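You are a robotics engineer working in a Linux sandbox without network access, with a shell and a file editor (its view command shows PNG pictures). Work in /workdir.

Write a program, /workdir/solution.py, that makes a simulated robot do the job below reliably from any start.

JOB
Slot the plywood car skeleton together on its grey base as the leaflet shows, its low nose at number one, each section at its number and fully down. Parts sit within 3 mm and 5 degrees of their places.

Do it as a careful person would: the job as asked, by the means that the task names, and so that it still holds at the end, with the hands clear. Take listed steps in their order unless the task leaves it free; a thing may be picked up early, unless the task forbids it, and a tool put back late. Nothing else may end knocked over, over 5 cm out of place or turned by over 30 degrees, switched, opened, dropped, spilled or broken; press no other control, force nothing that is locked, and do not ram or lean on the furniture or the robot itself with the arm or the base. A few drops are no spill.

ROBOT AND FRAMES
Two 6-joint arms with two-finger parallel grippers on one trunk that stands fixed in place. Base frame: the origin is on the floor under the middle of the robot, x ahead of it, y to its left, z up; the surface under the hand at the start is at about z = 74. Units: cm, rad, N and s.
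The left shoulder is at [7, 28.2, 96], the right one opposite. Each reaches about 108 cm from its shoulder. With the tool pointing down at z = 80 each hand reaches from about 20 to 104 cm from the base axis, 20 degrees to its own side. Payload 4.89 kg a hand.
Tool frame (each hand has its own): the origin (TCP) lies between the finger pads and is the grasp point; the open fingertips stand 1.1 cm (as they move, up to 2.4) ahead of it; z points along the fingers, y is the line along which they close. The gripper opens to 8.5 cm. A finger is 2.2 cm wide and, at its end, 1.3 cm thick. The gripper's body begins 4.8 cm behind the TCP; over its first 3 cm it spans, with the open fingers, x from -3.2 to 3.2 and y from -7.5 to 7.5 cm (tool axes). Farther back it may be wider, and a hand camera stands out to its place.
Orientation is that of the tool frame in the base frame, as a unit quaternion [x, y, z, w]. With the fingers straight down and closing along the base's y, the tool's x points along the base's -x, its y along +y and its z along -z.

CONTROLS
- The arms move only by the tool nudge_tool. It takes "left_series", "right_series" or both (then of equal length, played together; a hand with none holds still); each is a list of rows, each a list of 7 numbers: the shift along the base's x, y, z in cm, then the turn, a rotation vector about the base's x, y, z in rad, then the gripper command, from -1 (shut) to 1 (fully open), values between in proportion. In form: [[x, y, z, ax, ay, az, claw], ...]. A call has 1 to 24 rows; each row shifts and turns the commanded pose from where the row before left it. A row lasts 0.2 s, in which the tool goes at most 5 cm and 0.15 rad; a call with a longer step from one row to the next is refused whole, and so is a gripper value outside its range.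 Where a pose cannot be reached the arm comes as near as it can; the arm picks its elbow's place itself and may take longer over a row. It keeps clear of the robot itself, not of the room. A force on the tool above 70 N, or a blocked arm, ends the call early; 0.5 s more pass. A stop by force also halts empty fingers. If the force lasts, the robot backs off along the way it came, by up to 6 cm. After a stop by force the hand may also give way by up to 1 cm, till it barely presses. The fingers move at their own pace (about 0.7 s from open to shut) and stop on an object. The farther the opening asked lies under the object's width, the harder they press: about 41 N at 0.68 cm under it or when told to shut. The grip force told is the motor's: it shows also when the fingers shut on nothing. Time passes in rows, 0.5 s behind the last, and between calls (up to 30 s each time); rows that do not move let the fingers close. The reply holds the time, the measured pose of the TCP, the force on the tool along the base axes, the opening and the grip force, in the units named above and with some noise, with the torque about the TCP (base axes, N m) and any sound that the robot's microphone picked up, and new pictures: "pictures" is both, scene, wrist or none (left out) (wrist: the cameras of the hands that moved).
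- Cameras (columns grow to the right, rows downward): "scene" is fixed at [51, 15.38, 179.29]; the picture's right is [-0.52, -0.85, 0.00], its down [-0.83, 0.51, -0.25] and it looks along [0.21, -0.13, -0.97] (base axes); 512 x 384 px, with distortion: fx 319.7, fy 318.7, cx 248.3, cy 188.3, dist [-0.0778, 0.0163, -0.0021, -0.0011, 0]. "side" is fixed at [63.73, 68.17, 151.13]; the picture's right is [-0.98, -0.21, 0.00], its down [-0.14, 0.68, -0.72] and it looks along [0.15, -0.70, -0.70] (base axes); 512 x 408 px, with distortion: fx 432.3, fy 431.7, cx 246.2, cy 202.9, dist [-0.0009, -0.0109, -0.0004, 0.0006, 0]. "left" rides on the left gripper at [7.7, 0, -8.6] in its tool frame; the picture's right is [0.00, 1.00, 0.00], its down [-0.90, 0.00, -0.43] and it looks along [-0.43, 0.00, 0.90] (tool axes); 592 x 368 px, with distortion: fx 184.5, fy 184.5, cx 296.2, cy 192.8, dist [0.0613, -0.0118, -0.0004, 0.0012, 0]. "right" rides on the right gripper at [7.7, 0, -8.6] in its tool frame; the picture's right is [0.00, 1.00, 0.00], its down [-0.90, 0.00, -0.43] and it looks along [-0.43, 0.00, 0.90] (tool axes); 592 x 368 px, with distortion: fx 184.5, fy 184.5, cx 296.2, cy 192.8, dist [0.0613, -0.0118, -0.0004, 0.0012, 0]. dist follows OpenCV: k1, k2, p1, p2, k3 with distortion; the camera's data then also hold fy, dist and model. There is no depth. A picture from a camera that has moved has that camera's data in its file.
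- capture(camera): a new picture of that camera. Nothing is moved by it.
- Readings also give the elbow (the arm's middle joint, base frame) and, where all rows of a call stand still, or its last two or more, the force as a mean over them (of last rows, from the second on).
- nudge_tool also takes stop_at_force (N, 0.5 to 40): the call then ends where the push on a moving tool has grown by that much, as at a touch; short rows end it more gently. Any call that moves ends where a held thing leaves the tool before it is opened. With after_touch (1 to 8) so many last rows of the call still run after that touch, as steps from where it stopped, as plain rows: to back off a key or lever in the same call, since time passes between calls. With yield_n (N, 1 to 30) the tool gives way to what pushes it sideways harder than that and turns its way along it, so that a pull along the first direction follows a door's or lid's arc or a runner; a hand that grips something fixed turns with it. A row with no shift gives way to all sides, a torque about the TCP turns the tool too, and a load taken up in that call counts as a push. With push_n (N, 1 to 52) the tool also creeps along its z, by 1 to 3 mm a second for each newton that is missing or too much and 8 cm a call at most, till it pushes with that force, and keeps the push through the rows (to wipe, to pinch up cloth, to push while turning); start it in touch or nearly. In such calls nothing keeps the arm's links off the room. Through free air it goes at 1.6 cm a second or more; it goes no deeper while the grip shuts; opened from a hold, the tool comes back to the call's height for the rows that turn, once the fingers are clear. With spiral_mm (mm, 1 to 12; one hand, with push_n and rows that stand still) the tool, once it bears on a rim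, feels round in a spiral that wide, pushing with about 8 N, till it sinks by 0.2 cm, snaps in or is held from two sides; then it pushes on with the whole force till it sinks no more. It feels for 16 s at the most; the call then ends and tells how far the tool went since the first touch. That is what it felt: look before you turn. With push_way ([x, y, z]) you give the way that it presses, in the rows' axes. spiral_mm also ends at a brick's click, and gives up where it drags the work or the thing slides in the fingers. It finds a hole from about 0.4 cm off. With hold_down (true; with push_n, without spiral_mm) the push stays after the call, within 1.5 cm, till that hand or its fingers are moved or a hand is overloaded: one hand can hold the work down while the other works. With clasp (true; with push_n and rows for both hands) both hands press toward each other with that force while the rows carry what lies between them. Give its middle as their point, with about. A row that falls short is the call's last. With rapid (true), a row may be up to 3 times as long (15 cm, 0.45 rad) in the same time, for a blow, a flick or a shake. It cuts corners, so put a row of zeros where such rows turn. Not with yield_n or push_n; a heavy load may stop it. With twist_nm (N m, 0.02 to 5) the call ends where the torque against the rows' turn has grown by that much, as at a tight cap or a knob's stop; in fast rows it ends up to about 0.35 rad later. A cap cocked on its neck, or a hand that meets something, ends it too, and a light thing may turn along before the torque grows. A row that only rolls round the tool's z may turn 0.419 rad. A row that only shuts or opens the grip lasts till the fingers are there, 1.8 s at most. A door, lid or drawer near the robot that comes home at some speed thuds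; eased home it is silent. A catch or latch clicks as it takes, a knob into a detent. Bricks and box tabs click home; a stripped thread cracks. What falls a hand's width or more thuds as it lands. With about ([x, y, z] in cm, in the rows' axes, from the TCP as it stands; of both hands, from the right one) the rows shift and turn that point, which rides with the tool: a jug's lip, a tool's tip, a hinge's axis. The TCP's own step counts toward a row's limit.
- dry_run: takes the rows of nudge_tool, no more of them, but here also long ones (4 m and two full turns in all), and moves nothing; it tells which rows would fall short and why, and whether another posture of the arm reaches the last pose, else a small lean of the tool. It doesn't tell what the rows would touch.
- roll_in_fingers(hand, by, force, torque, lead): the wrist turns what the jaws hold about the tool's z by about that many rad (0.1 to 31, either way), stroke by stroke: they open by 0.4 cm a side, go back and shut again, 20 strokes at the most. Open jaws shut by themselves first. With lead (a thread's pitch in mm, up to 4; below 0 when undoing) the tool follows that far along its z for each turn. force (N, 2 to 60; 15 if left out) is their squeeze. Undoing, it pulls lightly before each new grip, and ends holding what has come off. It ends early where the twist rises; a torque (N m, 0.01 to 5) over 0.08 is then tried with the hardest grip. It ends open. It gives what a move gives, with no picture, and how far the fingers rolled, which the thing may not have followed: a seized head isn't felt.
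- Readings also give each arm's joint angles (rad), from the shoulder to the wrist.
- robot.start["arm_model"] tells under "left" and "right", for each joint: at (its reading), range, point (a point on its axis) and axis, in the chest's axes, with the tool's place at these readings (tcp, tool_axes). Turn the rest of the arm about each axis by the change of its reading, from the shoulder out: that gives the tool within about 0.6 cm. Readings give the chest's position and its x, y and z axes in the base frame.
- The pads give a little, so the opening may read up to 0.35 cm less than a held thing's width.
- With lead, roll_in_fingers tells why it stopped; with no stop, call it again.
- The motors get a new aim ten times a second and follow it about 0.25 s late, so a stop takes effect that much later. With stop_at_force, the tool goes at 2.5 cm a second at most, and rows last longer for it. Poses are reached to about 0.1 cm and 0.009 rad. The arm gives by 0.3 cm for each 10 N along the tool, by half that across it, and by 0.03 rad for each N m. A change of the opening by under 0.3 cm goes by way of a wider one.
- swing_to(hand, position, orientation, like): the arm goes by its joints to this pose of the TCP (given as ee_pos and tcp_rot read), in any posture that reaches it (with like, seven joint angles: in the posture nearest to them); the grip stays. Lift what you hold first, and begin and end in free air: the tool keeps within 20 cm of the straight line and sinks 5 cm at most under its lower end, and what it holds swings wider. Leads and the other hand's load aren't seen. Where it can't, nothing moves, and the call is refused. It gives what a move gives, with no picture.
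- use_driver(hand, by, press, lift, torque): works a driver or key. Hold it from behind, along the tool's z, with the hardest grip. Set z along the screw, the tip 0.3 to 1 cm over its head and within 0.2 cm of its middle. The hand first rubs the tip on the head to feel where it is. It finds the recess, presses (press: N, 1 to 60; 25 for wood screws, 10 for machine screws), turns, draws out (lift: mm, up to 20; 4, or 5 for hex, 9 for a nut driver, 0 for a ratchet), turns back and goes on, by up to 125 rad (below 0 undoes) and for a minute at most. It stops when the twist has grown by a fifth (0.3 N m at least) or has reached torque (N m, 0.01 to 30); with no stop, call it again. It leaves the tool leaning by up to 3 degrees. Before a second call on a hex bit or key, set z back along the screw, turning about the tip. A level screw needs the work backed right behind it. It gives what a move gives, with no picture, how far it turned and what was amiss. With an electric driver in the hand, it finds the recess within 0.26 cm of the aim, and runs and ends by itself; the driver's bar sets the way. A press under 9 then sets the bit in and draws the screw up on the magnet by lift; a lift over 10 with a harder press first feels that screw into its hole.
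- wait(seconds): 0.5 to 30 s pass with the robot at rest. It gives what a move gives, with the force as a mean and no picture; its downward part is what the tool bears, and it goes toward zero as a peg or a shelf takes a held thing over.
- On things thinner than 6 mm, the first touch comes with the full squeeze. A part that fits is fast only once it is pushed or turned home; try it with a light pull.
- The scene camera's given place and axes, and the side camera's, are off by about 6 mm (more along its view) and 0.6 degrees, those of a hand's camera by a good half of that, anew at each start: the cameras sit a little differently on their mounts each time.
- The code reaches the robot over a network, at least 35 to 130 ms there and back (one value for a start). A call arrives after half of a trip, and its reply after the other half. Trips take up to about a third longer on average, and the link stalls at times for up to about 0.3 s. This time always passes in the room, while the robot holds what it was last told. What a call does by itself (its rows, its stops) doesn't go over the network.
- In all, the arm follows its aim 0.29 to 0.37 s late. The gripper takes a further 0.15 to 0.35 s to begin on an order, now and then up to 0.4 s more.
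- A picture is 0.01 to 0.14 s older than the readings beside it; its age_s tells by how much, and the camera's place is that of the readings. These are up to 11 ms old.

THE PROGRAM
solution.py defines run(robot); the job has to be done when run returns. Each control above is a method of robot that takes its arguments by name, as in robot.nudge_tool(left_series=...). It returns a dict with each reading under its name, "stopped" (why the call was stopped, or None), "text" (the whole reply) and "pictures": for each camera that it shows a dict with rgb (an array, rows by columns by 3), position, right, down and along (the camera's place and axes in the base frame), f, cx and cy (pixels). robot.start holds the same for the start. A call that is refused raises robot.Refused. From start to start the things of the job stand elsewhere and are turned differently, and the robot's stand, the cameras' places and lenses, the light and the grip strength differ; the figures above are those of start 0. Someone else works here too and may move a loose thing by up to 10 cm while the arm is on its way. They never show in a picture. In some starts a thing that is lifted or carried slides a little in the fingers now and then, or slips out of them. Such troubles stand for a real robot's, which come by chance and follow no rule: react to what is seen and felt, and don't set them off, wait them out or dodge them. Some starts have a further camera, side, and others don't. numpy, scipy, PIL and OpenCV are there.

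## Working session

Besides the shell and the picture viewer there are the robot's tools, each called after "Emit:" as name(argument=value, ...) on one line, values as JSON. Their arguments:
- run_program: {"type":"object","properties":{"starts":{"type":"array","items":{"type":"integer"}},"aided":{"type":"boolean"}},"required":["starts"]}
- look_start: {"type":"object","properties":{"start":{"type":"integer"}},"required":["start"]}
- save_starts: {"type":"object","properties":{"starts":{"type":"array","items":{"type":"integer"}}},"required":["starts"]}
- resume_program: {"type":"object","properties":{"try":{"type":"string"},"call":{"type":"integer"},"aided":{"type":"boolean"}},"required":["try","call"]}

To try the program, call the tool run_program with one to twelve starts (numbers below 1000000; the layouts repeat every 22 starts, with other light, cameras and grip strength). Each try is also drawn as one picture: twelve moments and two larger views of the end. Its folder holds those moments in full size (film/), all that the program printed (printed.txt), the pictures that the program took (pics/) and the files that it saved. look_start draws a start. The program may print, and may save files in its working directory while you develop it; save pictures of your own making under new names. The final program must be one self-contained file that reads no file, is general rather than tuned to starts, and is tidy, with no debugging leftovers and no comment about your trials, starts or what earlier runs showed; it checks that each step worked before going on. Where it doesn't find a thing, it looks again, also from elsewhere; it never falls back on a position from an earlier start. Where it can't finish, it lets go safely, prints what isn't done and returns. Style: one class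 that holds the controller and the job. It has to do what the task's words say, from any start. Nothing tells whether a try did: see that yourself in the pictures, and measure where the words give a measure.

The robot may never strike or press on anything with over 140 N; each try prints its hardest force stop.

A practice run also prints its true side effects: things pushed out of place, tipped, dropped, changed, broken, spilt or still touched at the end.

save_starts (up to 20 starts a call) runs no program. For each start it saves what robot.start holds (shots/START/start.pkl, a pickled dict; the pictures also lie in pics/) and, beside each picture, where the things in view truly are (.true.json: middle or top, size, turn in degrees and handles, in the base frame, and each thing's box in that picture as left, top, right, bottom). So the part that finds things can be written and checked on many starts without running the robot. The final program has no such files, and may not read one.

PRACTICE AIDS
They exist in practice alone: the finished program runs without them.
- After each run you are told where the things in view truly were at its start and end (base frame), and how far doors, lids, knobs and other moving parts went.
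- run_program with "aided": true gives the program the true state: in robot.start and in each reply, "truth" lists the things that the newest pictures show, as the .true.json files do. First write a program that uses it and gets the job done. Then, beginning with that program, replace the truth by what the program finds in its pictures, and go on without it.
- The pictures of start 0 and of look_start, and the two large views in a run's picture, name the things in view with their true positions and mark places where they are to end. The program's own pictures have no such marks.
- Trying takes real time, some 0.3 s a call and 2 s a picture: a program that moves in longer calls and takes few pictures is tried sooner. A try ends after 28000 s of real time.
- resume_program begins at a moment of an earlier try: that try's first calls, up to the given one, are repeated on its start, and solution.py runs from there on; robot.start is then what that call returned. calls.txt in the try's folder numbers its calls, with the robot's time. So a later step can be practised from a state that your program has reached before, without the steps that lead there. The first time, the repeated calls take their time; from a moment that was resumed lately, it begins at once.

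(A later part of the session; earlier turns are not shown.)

```bash
cd /workdir && wc -l src/*.py && cat mk.sh && cat src/a_geo.py src/b_see.py
```

```text
  129 src/a_geo.py
  166 src/b_see.py
   69 src/c_kit.py
   51 src/collect.py
   97 src/d_wheel.py
  201 src/e_plate.py
  130 src/f_plan.py
  393 src/g_job.py
   95 src/z_dev.py
 1331 total
#!/bin/sh
# mk.sh [final]
cd /workdir
if [ "$1" = final ]; then cat src/[a-y]_*.py > solution.py; else cat src/[a-z]_*.py > solution.py; fi
python3 -m py_compile solution.py && wc -l solution.py
"""Slots the plywood car skeleton together on its grey base.

Poses are 4 x 4 matrices, lengths are in cm. The kit frame has its origin in the
middle of the grey plate's top, x away from the numbers, y toward number one.
A plate's frame is at the middle of its foot, x along it, y through it, z up.
A wheel's frame is at its centre, y along its axle.
"""
from functools import lru_cache
from itertools import product
from types import SimpleNamespace

import cv2
import numpy as np
from scipy.spatial.transform import Rotation

inv = np.linalg.inv
norm = np.linalg.norm


# ------------------------------------------------------------------ geometry

def shift(x=0.0, y=0.0, z=0.0):
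    pose = np.eye(4)
    pose[:3, 3] = x, y, z
    return pose


def twist(rotvec):
    pose = np.eye(4)
    pose[:3, :3] = cv2.Rodrigues(np.asarray(rotvec, float))[0]
    return pose


def turn(axis, degrees):
    return twist(np.radians(degrees) * np.eye(3)["xyz".index(axis)])


def rotvec(pose):
    return Rotation.from_matrix(pose[:3, :3]).as_rotvec()


def carry(pose, points):
    """The points of a frame, in the frame that the pose is given in."""
    return np.asarray(points, float) @ pose[:3, :3].T + pose[:3, 3]


def unit(vectors):
    return vectors / np.maximum(norm(vectors, axis=-1, keepdims=True), 1e-9)


def spun(pose, vector):
    """The pose turned about its own origin by a rotation vector in base axes."""
    result = twist(vector) @ pose
    result[:3, 3] = pose[:3, 3]
    return result


DOWN = turn("y", 180)
UP = np.array([0.0, 0.0, 1.0])
HANDS = ("left", "right")
OTHER = {"left": "right", "right": "left"}
SIDE = {"left": 1, "right": -1}


# ---------------------------------------------------------------- the robot

FULL_OPENING = 8.5
CAMERA_PLACE = np.array([7.7, 0.0, -8.6])
CAMERA_SLANT = 25.5


def arm_geometry(model, chest):
    """The few lengths that decide what an arm reaches."""
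    points, axes = np.array(model["point"]), np.array(model["axis"])
    across = axes[1]
    forward = (points[6] - points[5]) @ axes[5]
    wrist = points[5] + forward * axes[5]
    links = [points[3] - points[1], points[4] - points[3]]
    tool = np.array(model["tcp"]) - wrist
    return SimpleNamespace(
        shoulder=points[0] + chest, offset=(wrist - points[0]) @ across,
        length=sum(norm(link - (link @ across) * across) for link in links),
        wrist=abs(forward), tool=norm(tool), roll=model["range"][6][1],
        branch=np.sign(forward * np.cross(across, tool) @ axes[5]))


def posture(arm, pose):
    """How much reach is to spare at a pose (below 0: none), and the last joint's turn."""
    ahead = pose[:3, 2]
    wrist = pose[:3, 3] - arm.tool * ahead - arm.shoulder
    radius = max(np.hypot(wrist[0], wrist[1]), 30.0)
    heading = np.arctan2(wrist[1], wrist[0]) - np.arcsin(arm.offset / radius)
    nx, ny = -np.sin(heading), np.cos(heading)
    link = arm.branch * np.array([ny * ahead[2], -nx * ahead[2], nx * ahead[1] - ny * ahead[0]])
    bend = norm(link)
    link /= max(bend, 1e-9)
    roll = np.arctan2(link @ pose[:3, 1], -link @ pose[:3, 0])
    span = norm(wrist - arm.offset * np.array([nx, ny, 0.0]) - arm.wrist * link)
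    spare = min(arm.length - span, span - 25.0, 40 * (bend - 0.3), 40 * (arm.roll - 0.12 - abs(roll)))
    return spare, roll


def split_turn(pose):
    """A tool pose as a lean (rotation vector) after a turn about the vertical."""
    axis = np.cross(-UP, pose[:3, 2])
    lean = unit(axis) * np.arctan2(norm(axis), -pose[2, 2])
    upright = twist(-lean) @ pose
    return lean, np.arctan2(-upright[1, 0], -upright[0, 0])


def between(arm, start, end, step=3.0, angle=0.1):
    """Poses along a straight line, turning the way round that the last joint allows."""
    (lean0, yaw0), (lean1, yaw1) = split_turn(start), split_turn(end)
    roll = posture(arm, start)[1] - posture(arm, end)[1]
    yaw = roll + (yaw1 - yaw0 - roll + np.pi) % (2 * np.pi) - np.pi
    way = end[:3, 3] - start[:3, 3]
    count = int(max(norm(way) / step, (abs(yaw) + norm(lean1 - lean0)) / angle)) + 1
    return [shift(*(start[:3, 3] + t * way)) @ twist(lean0 + t * (lean1 - lean0))
            @ twist((yaw0 + t * yaw) * UP) @ DOWN for t in np.arange(1, count + 1) / count]


def fingertips(opening):
    """How far the fingertips stand ahead of the TCP."""
    return np.sqrt(5.72 ** 2 - (opening / 2 - 0.55) ** 2) - 3.3


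def tool_pose(camera, yaw, pitch):
    """The tool pose that puts the hand's camera at a place, the fingers raised by pitch."""
    return shift(*camera) @ turn("z", yaw) @ turn("y", -pitch) @ DOWN @ shift(*-CAMERA_PLACE)


def gripper_boxes(opening):
    """The hand as boxes in the tool frame, each as two opposite corners; the first ten are the fingers."""
    tip, pad = fingertips(opening), opening / 2
    knuckle = np.interp(opening, (2.0, 5.0), (-0.3, -2.2))
    finger = [((-1.1, pad, tip - 3.8), (1.1, pad + 0.7, tip)),
              ((-1.1, pad + 0.7, tip - 3.8), (1.1, pad + 1.3, tip - 0.6)),
              ((-1.5, pad + 0.7, -4.8), (1.5, pad + 3.65, knuckle)),
              ((-2.0, pad + 0.7, -4.8), (2.0, pad + 3.65, knuckle - 1.5)),
              ((-2.0, 5.7, -7.7), (2.0, 7.5, -3.6))]
    body = [((-2.0, -5.7, -7.7), (2.0, 5.7, -4.8)), ((-5.0, -1.5, -13.0), (-2.7, 1.5, -7.2)),
            ((-4.2, -4.5, -17.0), (4.2, 4.5, -7.7)), ((5.4, -2.6, -12.0), (10.2, 2.6, -7.0)),
            ((-5.5, -5.5, -29.0), (5.5, 5.5, -17.0))]
    return np.concatenate([finger, np.multiply(finger, (1, -1, 1)), body])


@lru_cache
def gripper_points(opening):
    """Points that outline the hand, and the extra room that each should have."""
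    points, room = [], []
    for index, box in enumerate(gripper_boxes(opening)):
        spacing, sides, extra = (0.45, 2, 0.0) if index < 10 else (1.6, 1, 0.5)
        grid = np.array(list(product(*(np.linspace(a, b, int(abs(b - a) / spacing) + 2) for a, b in box.T))))
        points.append(grid[np.isclose(grid[:, None], box).any(1).sum(1) >= sides])
        room += [extra] * len(points[-1])
    return np.concatenate(points), np.array(room)


def within_reach(arm, pose):
    """The pose, drawn toward the shoulder as far as the arm's reach demands."""
    inward = unit((arm.shoulder - pose[:3, 3]) * (1, 1, 0))
    drawn = (shift(*way * inward) @ pose for way in np.arange(0, 15, 0.1))
    return next((near for near in drawn if posture(arm, near)[0] >= 0.1), pose)


# ------------------------------------------------------------------ pictures

def make_view(camera, picture, opening=None):
    """A picture with its camera; for a hand's camera the fingers are masked out."""
    pose = shift(*picture["position"])
    axes = np.transpose([picture["right"], picture["down"], picture["along"]])
    pose[:3, :3] = Rotation.from_matrix(axes).as_matrix()
    view = SimpleNamespace(
        camera=camera, pose=pose, image=picture["rgb"].astype(np.float32),
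        focal=np.array([picture["f"], picture.get("fy", picture["f"])]),
        centre=np.array([picture["cx"], picture["cy"]]), dist=picture.get("dist", np.zeros(5)))
    free = np.zeros(view.image.shape[:2], np.uint8)
    free[2:-2, 2:-2] = 1
    if opening is not None:
        lens = shift(*CAMERA_PLACE) @ turn("y", -CAMERA_SLANT) @ turn("z", 90)
        for box in gripper_boxes(opening)[:11]:
            corners = carry(inv(lens), list(product(*box.T)))
            cv2.fillConvexPoly(free, cv2.convexHull(pixels(view, corners).astype(np.int32)), 0)
        free = cv2.erode(free, np.ones((9, 9), np.uint8))
    view.free = free.astype(np.float32)
    return view


def pixels(view, points):
    """Where points given in the camera's frame show in its picture."""
    flat = points[..., :2] / np.maximum(points[..., 2:], 0.45 * norm(points[..., :2], axis=-1, keepdims=True) + 1e-6)
    x, y = flat[..., 0], flat[..., 1]
    k1, k2, p1, p2, k3 = view.dist
    r2 = x * x + y * y
    gain = 1 + r2 * (k1 + r2 * (k2 + r2 * k3))
    bent = np.stack([x * gain + 2 * p1 * x * y + p2 * (r2 + 2 * x * x),
                     y * gain + 2 * p2 * x * y + p1 * (r2 + 2 * y * y)], -1)
    return bent * view.focal + view.centre


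def sample(image, places, border=cv2.BORDER_CONSTANT):
    """The image's values at pixel places, which may come in any shape."""
    flat = places.reshape(-1, 2).astype(np.float32)
    table = np.resize(flat, (len(flat) // 1024 + 1, 1024, 2))
    values = cv2.remap(image, table, None, cv2.INTER_LINEAR, borderMode=border)
    return values.reshape((-1,) + image.shape[2:])[:len(flat)].reshape(places.shape[:-1] + image.shape[2:])


def look_up(view, points):
    """The colours that a view shows at places in the base frame, and whether it shows them."""
    places = pixels(view, carry(inv(view.pose), points))
    return sample(view.image, places), sample(view.free, places) > 0.9


def lattice(xs, ys, z=0.0):
    return np.stack(np.meshgrid(xs, ys, [z], indexing="ij"), -1)[:, :, 0].astype(float)


def circle(count):
    angles = np.arange(count) * 2 * np.pi / count
    return np.stack([np.cos(angles), np.sin(angles), 0 * angles], -1)


def chroma(colours):
    return colours - np.mean(colours, axis=-1, keepdims=True)


def edge_points(points, along, outward, step=(0, 0, 0)):
    """Points of an outline with its direction, its outside and the colour step met going out.

    A step of zero stands for any change of colour.
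    """
    return np.stack(np.broadcast_arrays(points, along, outward, unit(np.asarray(step, float))), 1)


def find_edges(view, seen_as, edges, reach):
    """Looks across each point of an outline for the edge; seen_as is its frame in the camera's."""
    points, along, outward, step = edges.transpose(1, 0, 2)
    local = carry(seen_as, points)
    places = pixels(view, local)
    normals = unit(pixels(view, carry(seen_as, points + 0.01 * along)) - places)[:, ::-1] * (1, -1)
    outside = pixels(view, carry(seen_as, points + 0.01 * outward)) - places
    normals *= np.sign(np.sum(normals * outside, 1, keepdims=True))
    span = np.maximum(reach * view.focal[0] / np.maximum(local[:, 2:], 1.0), 1.5)
    offsets = np.arange(-np.ceil(span.max()) - 1, np.ceil(span.max()) + 1.1, 0.5)
    line = places[:, None] + normals[:, None] * offsets[:, None]
    rise = sample(view.image, line + normals[:, None]) - sample(view.image, line - normals[:, None])
    strength = np.where(step.any(1)[:, None], np.einsum("nsc,nc->ns", rise, step), norm(rise, axis=2))
    peak = (strength >= np.roll(strength, 1, 1)) & (strength >= np.roll(strength, -1, 1))
    rank = peak * strength * (np.abs(offsets) <= span) * (1 - 0.4 * (offsets / span) ** 2)
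    best, rows = np.clip(rank.argmax(1), 2, len(offsets) - 3), np.arange(len(points))
    before, top, after = (strength[rows, best + k] for k in (-2, 0, 2))
    offset = offsets[best] + np.clip(0.5 * (after - before) / np.maximum(2 * top - before - after, 1e-3), -0.5, 0.5)
    shown = (sample(view.free, line) + (np.abs(offsets) > span + 1)).min(1) > 0.9
    light = np.clip(sample(view.image, places).mean(1) / 100, 0.4, 1.0)
    weight = shown * np.clip((rank[rows, best] / light - 4) / 16, 0, 1)
    return SimpleNamespace(points=points, places=places + normals * offset[:, None], normals=normals,
                           weight=weight, shown=shown, span=span[:, 0])


def fit_edges(views, outline, placing, spread, reaches):
    """Fits parameters so that an outline lies on the edges in the views.

    placing(params, view) is the outline's frame in that camera's, outline(eye) gives the
    edges seen from a place in that frame, spread is how far each parameter may be off.
    Returns the parameters and, for each view, the share of the shown outline that fits.
    """
    params, spread = np.zeros(len(spread)), np.asarray(spread, float)
    for reach in reaches:
        frames = [placing(params, view) for view in views]
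        found = [find_edges(view, frame, outline(inv(frame)[:3, 3]), reach) for view, frame in zip(views, frames)]

        def misses(values):
            return [np.sum((pixels(view, carry(placing(values, view), edge.points)) - edge.places) * edge.normals, 1)
                    for view, edge in zip(views, found)]

        weight = np.concatenate([edge.weight for edge in found])
        scale = np.concatenate([0.25 * edge.span for edge in found])
        miss = np.concatenate(misses(params))
        slopes = np.transpose([np.concatenate(misses(params + change)) - miss
                               for change in 0.01 * np.diag(spread)]) / 0.01
        change = np.zeros(len(spread))
        for loose in (4, 2, 1.5, 1, 1, 1):
            trust = weight / (1 + ((miss + slopes @ change) / (loose * scale)) ** 2) ** 2
            change = -np.linalg.solve((slopes.T * trust) @ slopes + np.eye(len(spread)),
                                      (slopes.T * trust) @ miss + params / spread)
        params = params + change * spread
    shares = [np.sum((edge.weight > 0.3) & (np.abs(miss) < 0.7)) / max(edge.shown.sum(), 0.3 * len(miss), 1)
              for edge, miss in zip(found, misses(params))]
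    return params, np.array(shares)


def nudged(values):
    """The pose made of three shifts and a rotation vector."""
    return shift(*values[:3]) @ twist(values[3:6])
```

```bash
cd /workdir && cat src/g_job.py
```

```text
# ------------------------------------------------------------------- the job

SAFE_LEVEL = 13.8
ATTEMPTS = 6
STILL = np.zeros(6)


def base_lookouts(hand):
    """Where a hand's camera views the base from: place in the kit frame, yaw and pitch."""
    side = SIDE[hand]
    return [((-2, 26 * side, 22), -90 * side, 40), ((-3, 11 * side, 24), -90 * side, 0), ((-8, 6 * side, 22), 0, 0),
            ((-4, -5 * side, 23), 90 * side, 0), ((-22, 0, 18), 0, 40)]


RACK_LOOKOUTS = [((7, 42, 22), -90, 15), ((-6, 29, 26), 0, 10)]
WHEEL_LOOKOUTS = [((-4, 0, 23), 0, 40), ((-8, -28, 30), 0, 5), ((6, -26, 28), 0, 20), ((8, -48, 28), 90, 20)]


class SkeletonBuilder:
    """Drives both arms and builds the car. A step that goes wrong raises RuntimeError and is tried anew."""

    def __init__(self, robot):
        self.robot, self.readings = robot, robot.start
        chest = np.array(robot.start["chest position"])
        self.arms = {hand: arm_geometry(robot.start["arm_model"][hand], chest) for hand in HANDS}
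        self.gapes = dict.fromkeys(HANDS, FULL_OPENING)
        self.loads = dict.fromkeys(HANDS)
        self.kit, self.mounts = shift(z=BASE_TOP), {}
        self.profiles = [make_profile("the far side profile"), make_profile("the near side profile")]
        self.sections = [make_section(number) for number in range(1, len(SECTIONS) + 1)]
        self.loose, self.seated = [], {}

    # moving

    def pose(self, hand):
        pose = shift(*self.readings[hand + "_ee_pos"])
        pose[:3, :3] = Rotation.from_quat(self.readings[hand + "_tcp_rot"]).as_matrix()
        return pose

    def opening(self, hand):
        return self.readings[hand + "_opening"]

    def play(self, hand, steps, **guard):
        """Runs steps (a shift and a turn each) and tells whether they ended at a touch."""
        claw = 2 * self.gapes[hand] / FULL_OPENING - 1
        rows = [np.append(np.round(step, 4), claw).tolist() for step in steps]
        for first in range(0, len(rows), 24):
            self.readings = self.robot.nudge_tool(**{hand + "_series": rows[first:first + 24]}, **guard)
            stopped = self.readings["stopped"]
            if stopped and "as much as was asked" in stopped:
                return True
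            if stopped:
                raise RuntimeError(stopped)
        return False

    def follow(self, hand, poses, **guard):
        poses = [self.pose(hand)] + poses
        steps = [np.append(end[:3, 3] - start[:3, 3], rotvec(end @ inv(start))) for start, end in zip(poses, poses[1:])]
        rows = [step / count for step in steps
                for count in [int(max(norm(step[:3]) / 4.95, norm(step[3:]) / 0.148)) + 1] for _ in range(count)]
        return self.play(hand, rows + [STILL], **guard)

    def slide(self, hand, way, pace=1.0, **guard):
        """Shifts a hand without turning it."""
        count = int(norm(way) / pace) + 1
        return self.play(hand, [np.append(np.divide(way, count), np.zeros(3))] * count, **guard)

    def set_fingers(self, hand, gape):
        if gape != self.gapes[hand]:
            self.gapes[hand] = gape
            self.play(hand, [STILL])

    def raised(self, hand, pose):
        """The pose lifted until the hand and its load clear everything on the table."""
        lowest = carry(pose, gripper_points(self.gapes[hand])[0])[:, 2].min()
        if load := self.loads[hand]:
            lowest = min(lowest, carry(pose @ load.held, load.points)[:, 2].min())
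        return within_reach(self.arms[hand], shift(z=max(self.kit[2, 3] + SAFE_LEVEL - lowest, 0.0)) @ pose)

    def travel(self, hand, target, gape=None):
        """Goes up, and over everything on the table to a pose at or above the target."""
        arm, start = self.arms[hand], self.pose(hand)
        step = 3.0 if self.loads[hand] else 4.5
        top = self.raised(hand, start)
        way = [within_reach(arm, pose) for pose in between(arm, start, shift(z=top[2, 3] - start[2, 3]) @ start, step)]
        if gape not in (None, self.gapes[hand]):
            if top[2, 3] > start[2, 3] + 0.5:
                self.follow(hand, way)
            way, self.gapes[hand] = [], gape
        way += [self.raised(hand, pose) for pose in between(arm, top, self.raised(hand, target), step, 0.14)]
        self.follow(hand, way)

    def park(self, hand):
        place = shift(52, 46 * SIDE[hand], 102) @ DOWN
        if SIDE[hand] * self.pose(hand)[1, 3] < 44 or self.pose(hand)[0, 3] > 54:
            self.travel(hand, place, None if self.loads[hand] else FULL_OPENING)

    def make_room(self, hand, poses):
        """Parks the other hand unless it is well clear of the poses on its own side."""
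        ends = (0, 0, 0), (0, 0, -24)
        idle = np.max(SIDE[hand] * carry(self.pose(OTHER[hand]), ends)[:, 1])
        if min(np.min(SIDE[hand] * carry(pose, ends)[:, 1]) for pose in poses) < idle + 13:
            self.park(OTHER[hand])

    def settle(self, hand, target, point, tolerance=0.07):
        """Brings the hand to a pose nearby, minding most where a point of the tool frame ends."""
        for _ in range(3):
            if norm(rotvec(target @ inv(self.pose(hand)))) < 0.011:
                break
            self.follow(hand, between(self.arms[hand], self.pose(hand), target, 1.0, 0.05))
        for _ in range(4):
            miss = carry(target, point) - carry(self.pose(hand), point)
            if norm(miss[:2]) < tolerance and abs(miss[2]) < 0.2 + tolerance:
                break
            self.slide(hand, miss)

    def lower(self, hand, target, point, stride=8.0, pace=0.5):
        """Goes down over a pose in stages until it is there or touches; returns the height left."""
        height = carry(self.pose(hand), point)[2] - carry(target, point)[2]
        for left in [*np.arange(2.8, height - 0.8, stride)[::-1], 0.0]:
            stage = within_reach(self.arms[hand], shift(z=left) @ target)
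            if self.slide(hand, carry(stage, point) - carry(self.pose(hand), point), pace, stop_at_force=5):
                break
        return carry(self.pose(hand), point)[2] - carry(target, point)[2]

    def feel_down(self, hand, goal, height):
        """Eases a load down to a height over its goal, giving way to what it meets; returns the height left."""
        point, way = self.loads[hand].held[:3, 3], np.zeros(3)
        for _ in range(12):
            left = carry(self.pose(hand), point)[2] - goal[2, 3] - height
            if left < 0.06:
                break
            way[2] = -min(0.3, left)
            self.play(hand, [np.append(way, np.zeros(3)), STILL, STILL])
            force = np.array(self.readings[hand + "_mean force"])
            torque = 100 * np.array(self.readings[hand + "_ft_torque"]) - np.cross(self.pose(hand)[:3, :3] @ point, force)
            tipping = torque @ goal[:3, 1]
            _log('      feel', force, torque, (inv(goal) @ self.pose(hand) @ self.loads[hand].held)[:3, 3])
            way = np.clip(0.04 * np.sign(force) * np.maximum(np.abs(force) - 0.4, 0), -0.12, 0.12)
            way += 0.1 * np.sign(tipping) * (abs(tipping) > 25) * goal[:3, 0]
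            if force[2] > 10:
                break
            if abs(tipping) > 45:
                self.slide(hand, way * (1, 1, 0) + 0.3 * UP)
                way = np.zeros(3)
        return carry(self.pose(hand), point)[2] - goal[2, 3] - height

    def grasp(self, hand, target, point, width):
        """Lowers the open fingers over a thing and shuts them on it."""
        if self.lower(hand, target, point) > 0.4:
            raise RuntimeError("the fingers met something on their way down")
        gape = self.gapes[hand]
        self.set_fingers(hand, 0.0)
        if not width * 0.9 - 0.2 < self.opening(hand) < width + 0.3:
            self.set_fingers(hand, gape)
            raise RuntimeError("the fingers did not close on it")

    def release(self, hand, gape, rise):
        self.set_fingers(hand, gape)
        self.loads[hand] = None
        self.slide(hand, rise * UP, 1.5)

    def holder(self):
        """The hand that holds something, if any."""
        for hand in HANDS:
            if self.loads[hand] and self.opening(hand) < 0.15:
                self.loads[hand] = None
        return next((hand for hand in HANDS if self.loads[hand]), None)

    # looking

    def look(self, camera):
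        picture = self.robot.capture(camera=camera)["pictures"][camera]
        view = make_view(camera, picture, self.opening(camera) if camera in HANDS else None)
        view.pose = view.pose @ self.mounts.get(camera, np.eye(4))
        return view

    def look_from(self, hand, lookouts):
        self.park(OTHER[hand])
        views = []
        for lookout in lookouts:
            self.travel(hand, self.kit @ tool_pose(*lookout), FULL_OPENING)
            views.append(self.look(hand))
        return views

    def standing(self):
        return [plate for plate in self.profiles + self.sections if plate.pose is not None]

    def solids(self, without=None):
        return (fixtures(self.kit) + [plate for plate in self.standing() if plate is not without]
                + [wheel_solid(wheel) for wheel in self.seated.values()])

    def find_base(self):
        """Finds the base, and with its help how each camera truly sits; returns the views taken."""
        for hand in HANDS:
            self.park(hand)
        views = [self.look("scene")]
        score, self.kit = match_base(views[0], shift(75, 0, BASE_TOP), 45, range(0, 360, 5), 0.6)
        if score < 0.6:
            raise RuntimeError("the base was not found")
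        views += self.look_from("left", base_lookouts("left")[::-1] + RACK_LOOKOUTS)
        views += self.look_from("right", base_lookouts("right") + WHEEL_LOOKOUTS)
        rough = match_base(views[3], self.kit, 4, range(-4, 5), 0.2)[1]
        self.kit, self.mounts, shares = calibrate(views[:6] + views[8:13], rough)
        if np.median(shares) < 0.6:
            raise RuntimeError("the base could not be measured")
        for view in views:
            view.pose = view.pose @ self.mounts[view.camera]
        return views

    def find_plate(self, plate, views, holders):
        """Looks for a plate in holders of the rack."""
        yaws = (90, -90) if plate.colour is None else (90,)
        poses = np.array([self.kit @ shift(x + dx, y + dy, BOARD) @ turn("z", yaw) for x, y in holders
                          for dx in (-0.2, 0, 0.2) for dy in np.arange(-4, 4.1, 0.5) for yaw in yaws])
        scores = crest_scores(views, plate, poses)
        plate.pose, share = fit_standing(views, plate, poses[scores.argmax()])

    def find_loose_wheels(self, views):
        plates = self.standing()
        fits = [fit_wheel([past(view, plates, pose) for view in views], pose)
                for pose in self.loose + find_wheels(views, self.kit, plates)]
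        self.loose = []
        for pose, share in sorted(fits, key=lambda fit: -fit[1]):
            if share > 0.75 and all(norm(pose[:3, 3] - other[:3, 3]) > 2.5 for other in [*self.seated.values(), *self.loose]):
                self.loose.append(pose)

    def survey(self):
        views = self.find_base()
        for profile, x in zip(self.profiles, PROFILE_HOLDERS):
            self.find_plate(profile, views[1:], [(x, 0.0)])
        for section in self.sections:
            self.find_plate(section, views[6:8], SECTION_HOLDERS)
        self.find_loose_wheels(views)

    # plates

    def plate_goals(self, plate):
        if plate.colour is None:
            return [self.kit @ shift(CAR_X + (GAUGE if plate is self.profiles[0] else -GAUGE)) @ LENGTHWISE]
        return [self.kit @ shift(CAR_X, plate.station, SLOT_FLOOR - SLOT_DEPTH) @ turn("z", yaw) for yaw in (0, 180)]

    def take_plate(self, plate):
        """Pinches a standing plate and lifts it."""
        solids = self.solids(plate) + [wheel_solid(wheel) for wheel in self.loose]
        plan = plan_plate(self.arms, self.kit, solids, plate, self.plate_goals(plate))
        if plan is None:
            raise RuntimeError("it is out of reach")
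        hand, pick, tips = plan.hand, inv(plate.pose) @ plan.pick, (0, 0, fingertips(PLY_GAPE))
        self.make_room(hand, [plan.pick, plan.goal @ plan.grip])
        self.travel(hand, plan.pick, PLY_GAPE)
        pose, share = fit_standing([self.look(hand)], plate, plate.pose)
        if share < 0.5:
            raise RuntimeError("it was not where it had been")
        self.settle(hand, self.raised(hand, pose @ pick), tips, 0.4)
        self.grasp(hand, pose @ pick, tips, 2 * HALF_PLY)
        held = inv(plan.grip)
        held[:3, 3] = (inv(self.pose(hand)) @ pose)[:3, 3] * (1, 0, 1)
        self.loads[hand] = SimpleNamespace(held=held, points=plate.points, goal=inv(self.kit) @ plan.goal)
        plate.pose = None
        self.slide(hand, 2.8 * UP, 1.0)

    def watch_plate(self, hand, plate, search):
        """Measures with the other hand's camera how a plate sits in a hand; returns the plate's pose."""
        load = self.loads[hand]
        pose, share = fit_facing(self.look(OTHER[hand]), plate, self.pose(hand) @ load.held, search)
        if share < 0.45:
            raise RuntimeError("it could not be seen in the hand")
        load.held = inv(self.pose(hand)) @ pose
        return pose

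    def place_plate(self, plate):
        if not self.holder():
            self.take_plate(plate)
        hand = self.holder()
        load = self.loads[hand]
        goal = self.kit @ load.goal
        x, y, _ = load.goal[:3, 3]
        if plate.colour is None:
            lookout, mouth = ((x - 27, 0, 20), 0, 50), 2.6
        else:
            lookout = (x, y - 28 * SIDE[hand], 20), 90 * SIDE[hand], 50
            mouth = np.interp(y - 0.55 * np.sign(y + 1), self.profiles[0].xs, self.profiles[0].tops) - load.goal[2, 3]
        self.travel(hand, goal @ inv(load.held))
        self.travel(OTHER[hand], self.kit @ tool_pose(*lookout), FULL_OPENING)
        self.watch_plate(hand, plate, 2.0)
        entry = shift(z=mouth + 0.5) @ goal
        self.settle(hand, self.raised(hand, goal @ inv(load.held)), load.held[:3, 3], 0.4)
        if self.lower(hand, entry @ inv(load.held), load.held[:3, 3]) > 0.4:
            raise RuntimeError("it met something on its way down")
        self.watch_plate(hand, plate, 0.8)
        self.settle(hand, entry @ inv(load.held), load.held[:3, 3])
        if plate.colour is None and self.feel_down(hand, goal, 1.6) > 0.2:
            raise RuntimeError("it did not pass the stops")
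        for _ in range(3):
            left = self.lower(hand, goal @ inv(load.held), load.held[:3, 3], 3.0, 0.4)
            if left < 0.2 or self.feel_down(hand, goal, max(left - 1.0, 0.0)) > 0.3:
                break
        if self.watch_plate(hand, plate, 0.8)[2, 3] > goal[2, 3] + 0.25:
            raise RuntimeError("it did not go down")
        self.release(hand, PLY_GAPE, 3.0)
        plate.pose, plate.placed = goal, True

    # wheels

    def sight_wheel(self, hand, wheel, slack):
        pose, share = fit_wheel([past(self.look(hand), self.standing(), wheel)], wheel, slack)
        if share < 0.6:
            raise RuntimeError("the wheel was not where it had been")
        return pose

    def take_wheel(self, seat):
        plan = plan_wheel(self.arms, self.kit, self.solids(), self.standing(), self.loose, seat)
        if plan is None:
            raise RuntimeError("no wheel is within reach")
        hand, grip, hub = plan.hand, plan.grip, inv(plan.grip)[:3, 3]
        self.make_room(hand, [plan.frame @ grip, seat @ grip])
        self.travel(hand, plan.frame @ grip, WHEEL_GAPE)
        wheel = self.sight_wheel(hand, plan.frame, 1.0)
        self.settle(hand, self.raised(hand, wheel @ grip), hub, 0.6)
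        if self.slide(hand, carry(shift(z=5) @ wheel @ grip, hub) - carry(self.pose(hand), hub), 0.5, stop_at_force=5):
            raise RuntimeError("the fingers met something on their way down")
        wheel = self.sight_wheel(hand, wheel, 0.6)
        self.settle(hand, shift(z=5) @ wheel @ grip, hub, 0.25)
        self.grasp(hand, wheel @ grip, hub, 2 * RADIUS)
        self.loads[hand] = SimpleNamespace(held=inv(grip), points=RADIUS * circle(12)[:, [0, 2, 1]])
        self.loose = [other for other in self.loose if other is not plan.wheel]

    def watch_wheel(self, hand):
        """Measures with its own camera how a wheel sits in a hand."""
        wheel = self.pose(hand) @ self.loads[hand].held
        wheel, share = fit_wheel([past(self.look(hand), self.standing(), wheel)], wheel, 0.8, 0.15)
        if share > 0.7:
            self.loads[hand].held = inv(self.pose(hand)) @ wheel

    def place_wheel(self, pocket):
        seat = self.kit @ shift(*pocket, RADIUS) @ LENGTHWISE
        if not self.holder():
            self.take_wheel(seat)
        hand = self.holder()
        load = self.loads[hand]
        solids = self.solids() + [wheel_solid(wheel) for wheel in self.loose]
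        goal = plan_seating(self.arms[hand], self.kit, solids, self.standing(), seat, inv(load.held))[1]
        if goal is None:
            raise RuntimeError("the wheel cannot be seated as it is held")
        self.travel(hand, goal @ inv(load.held))
        self.watch_wheel(hand)
        self.settle(hand, self.raised(hand, goal @ inv(load.held)), load.held[:3, 3], 0.3)
        if self.lower(hand, shift(z=1.2) @ goal @ inv(load.held), load.held[:3, 3], 12.0) > 0.4:
            raise RuntimeError("the wheel met something on its way down")
        self.watch_wheel(hand)
        self.settle(hand, shift(z=1.2) @ goal @ inv(load.held), load.held[:3, 3], 0.1)
        if self.feel_down(hand, goal, 0.0) > 0.25:
            raise RuntimeError("the wheel did not go down")
        self.release(hand, WHEEL_RELEASE, 4.0)
        self.seated[pocket] = self.sight_wheel(hand, goal, 0.6)

    # the whole

    def attempt(self, step, part):
        for _ in range(ATTEMPTS):
            try:
                step(part)
                return True
            except RuntimeError:
                hand = self.holder()
                for each in HANDS:
                    self.travel(each, self.pose(each))
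                if not hand and step == self.place_wheel:
                    self.find_loose_wheels(self.look_from("right", WHEEL_LOOKOUTS) + self.look_from("left", RACK_LOOKOUTS[1:]))
                elif not hand and part.pose is None:
                    _fallen(self, part)
                    return False
        return False

    def build(self):
        self.survey()
        if not all(self.attempt(self.place_plate, profile) for profile in self.profiles):
            return
        if len(self.loose) < len(POCKETS):
            self.find_loose_wheels(self.look_from("right", WHEEL_LOOKOUTS))
        for pocket in POCKETS:
            self.attempt(self.place_wheel, pocket)
        for section in self.sections:
            self.attempt(self.place_plate, section)
        for hand in HANDS:
            self.park(hand)


def run(robot):
    SkeletonBuilder(robot).build()
```

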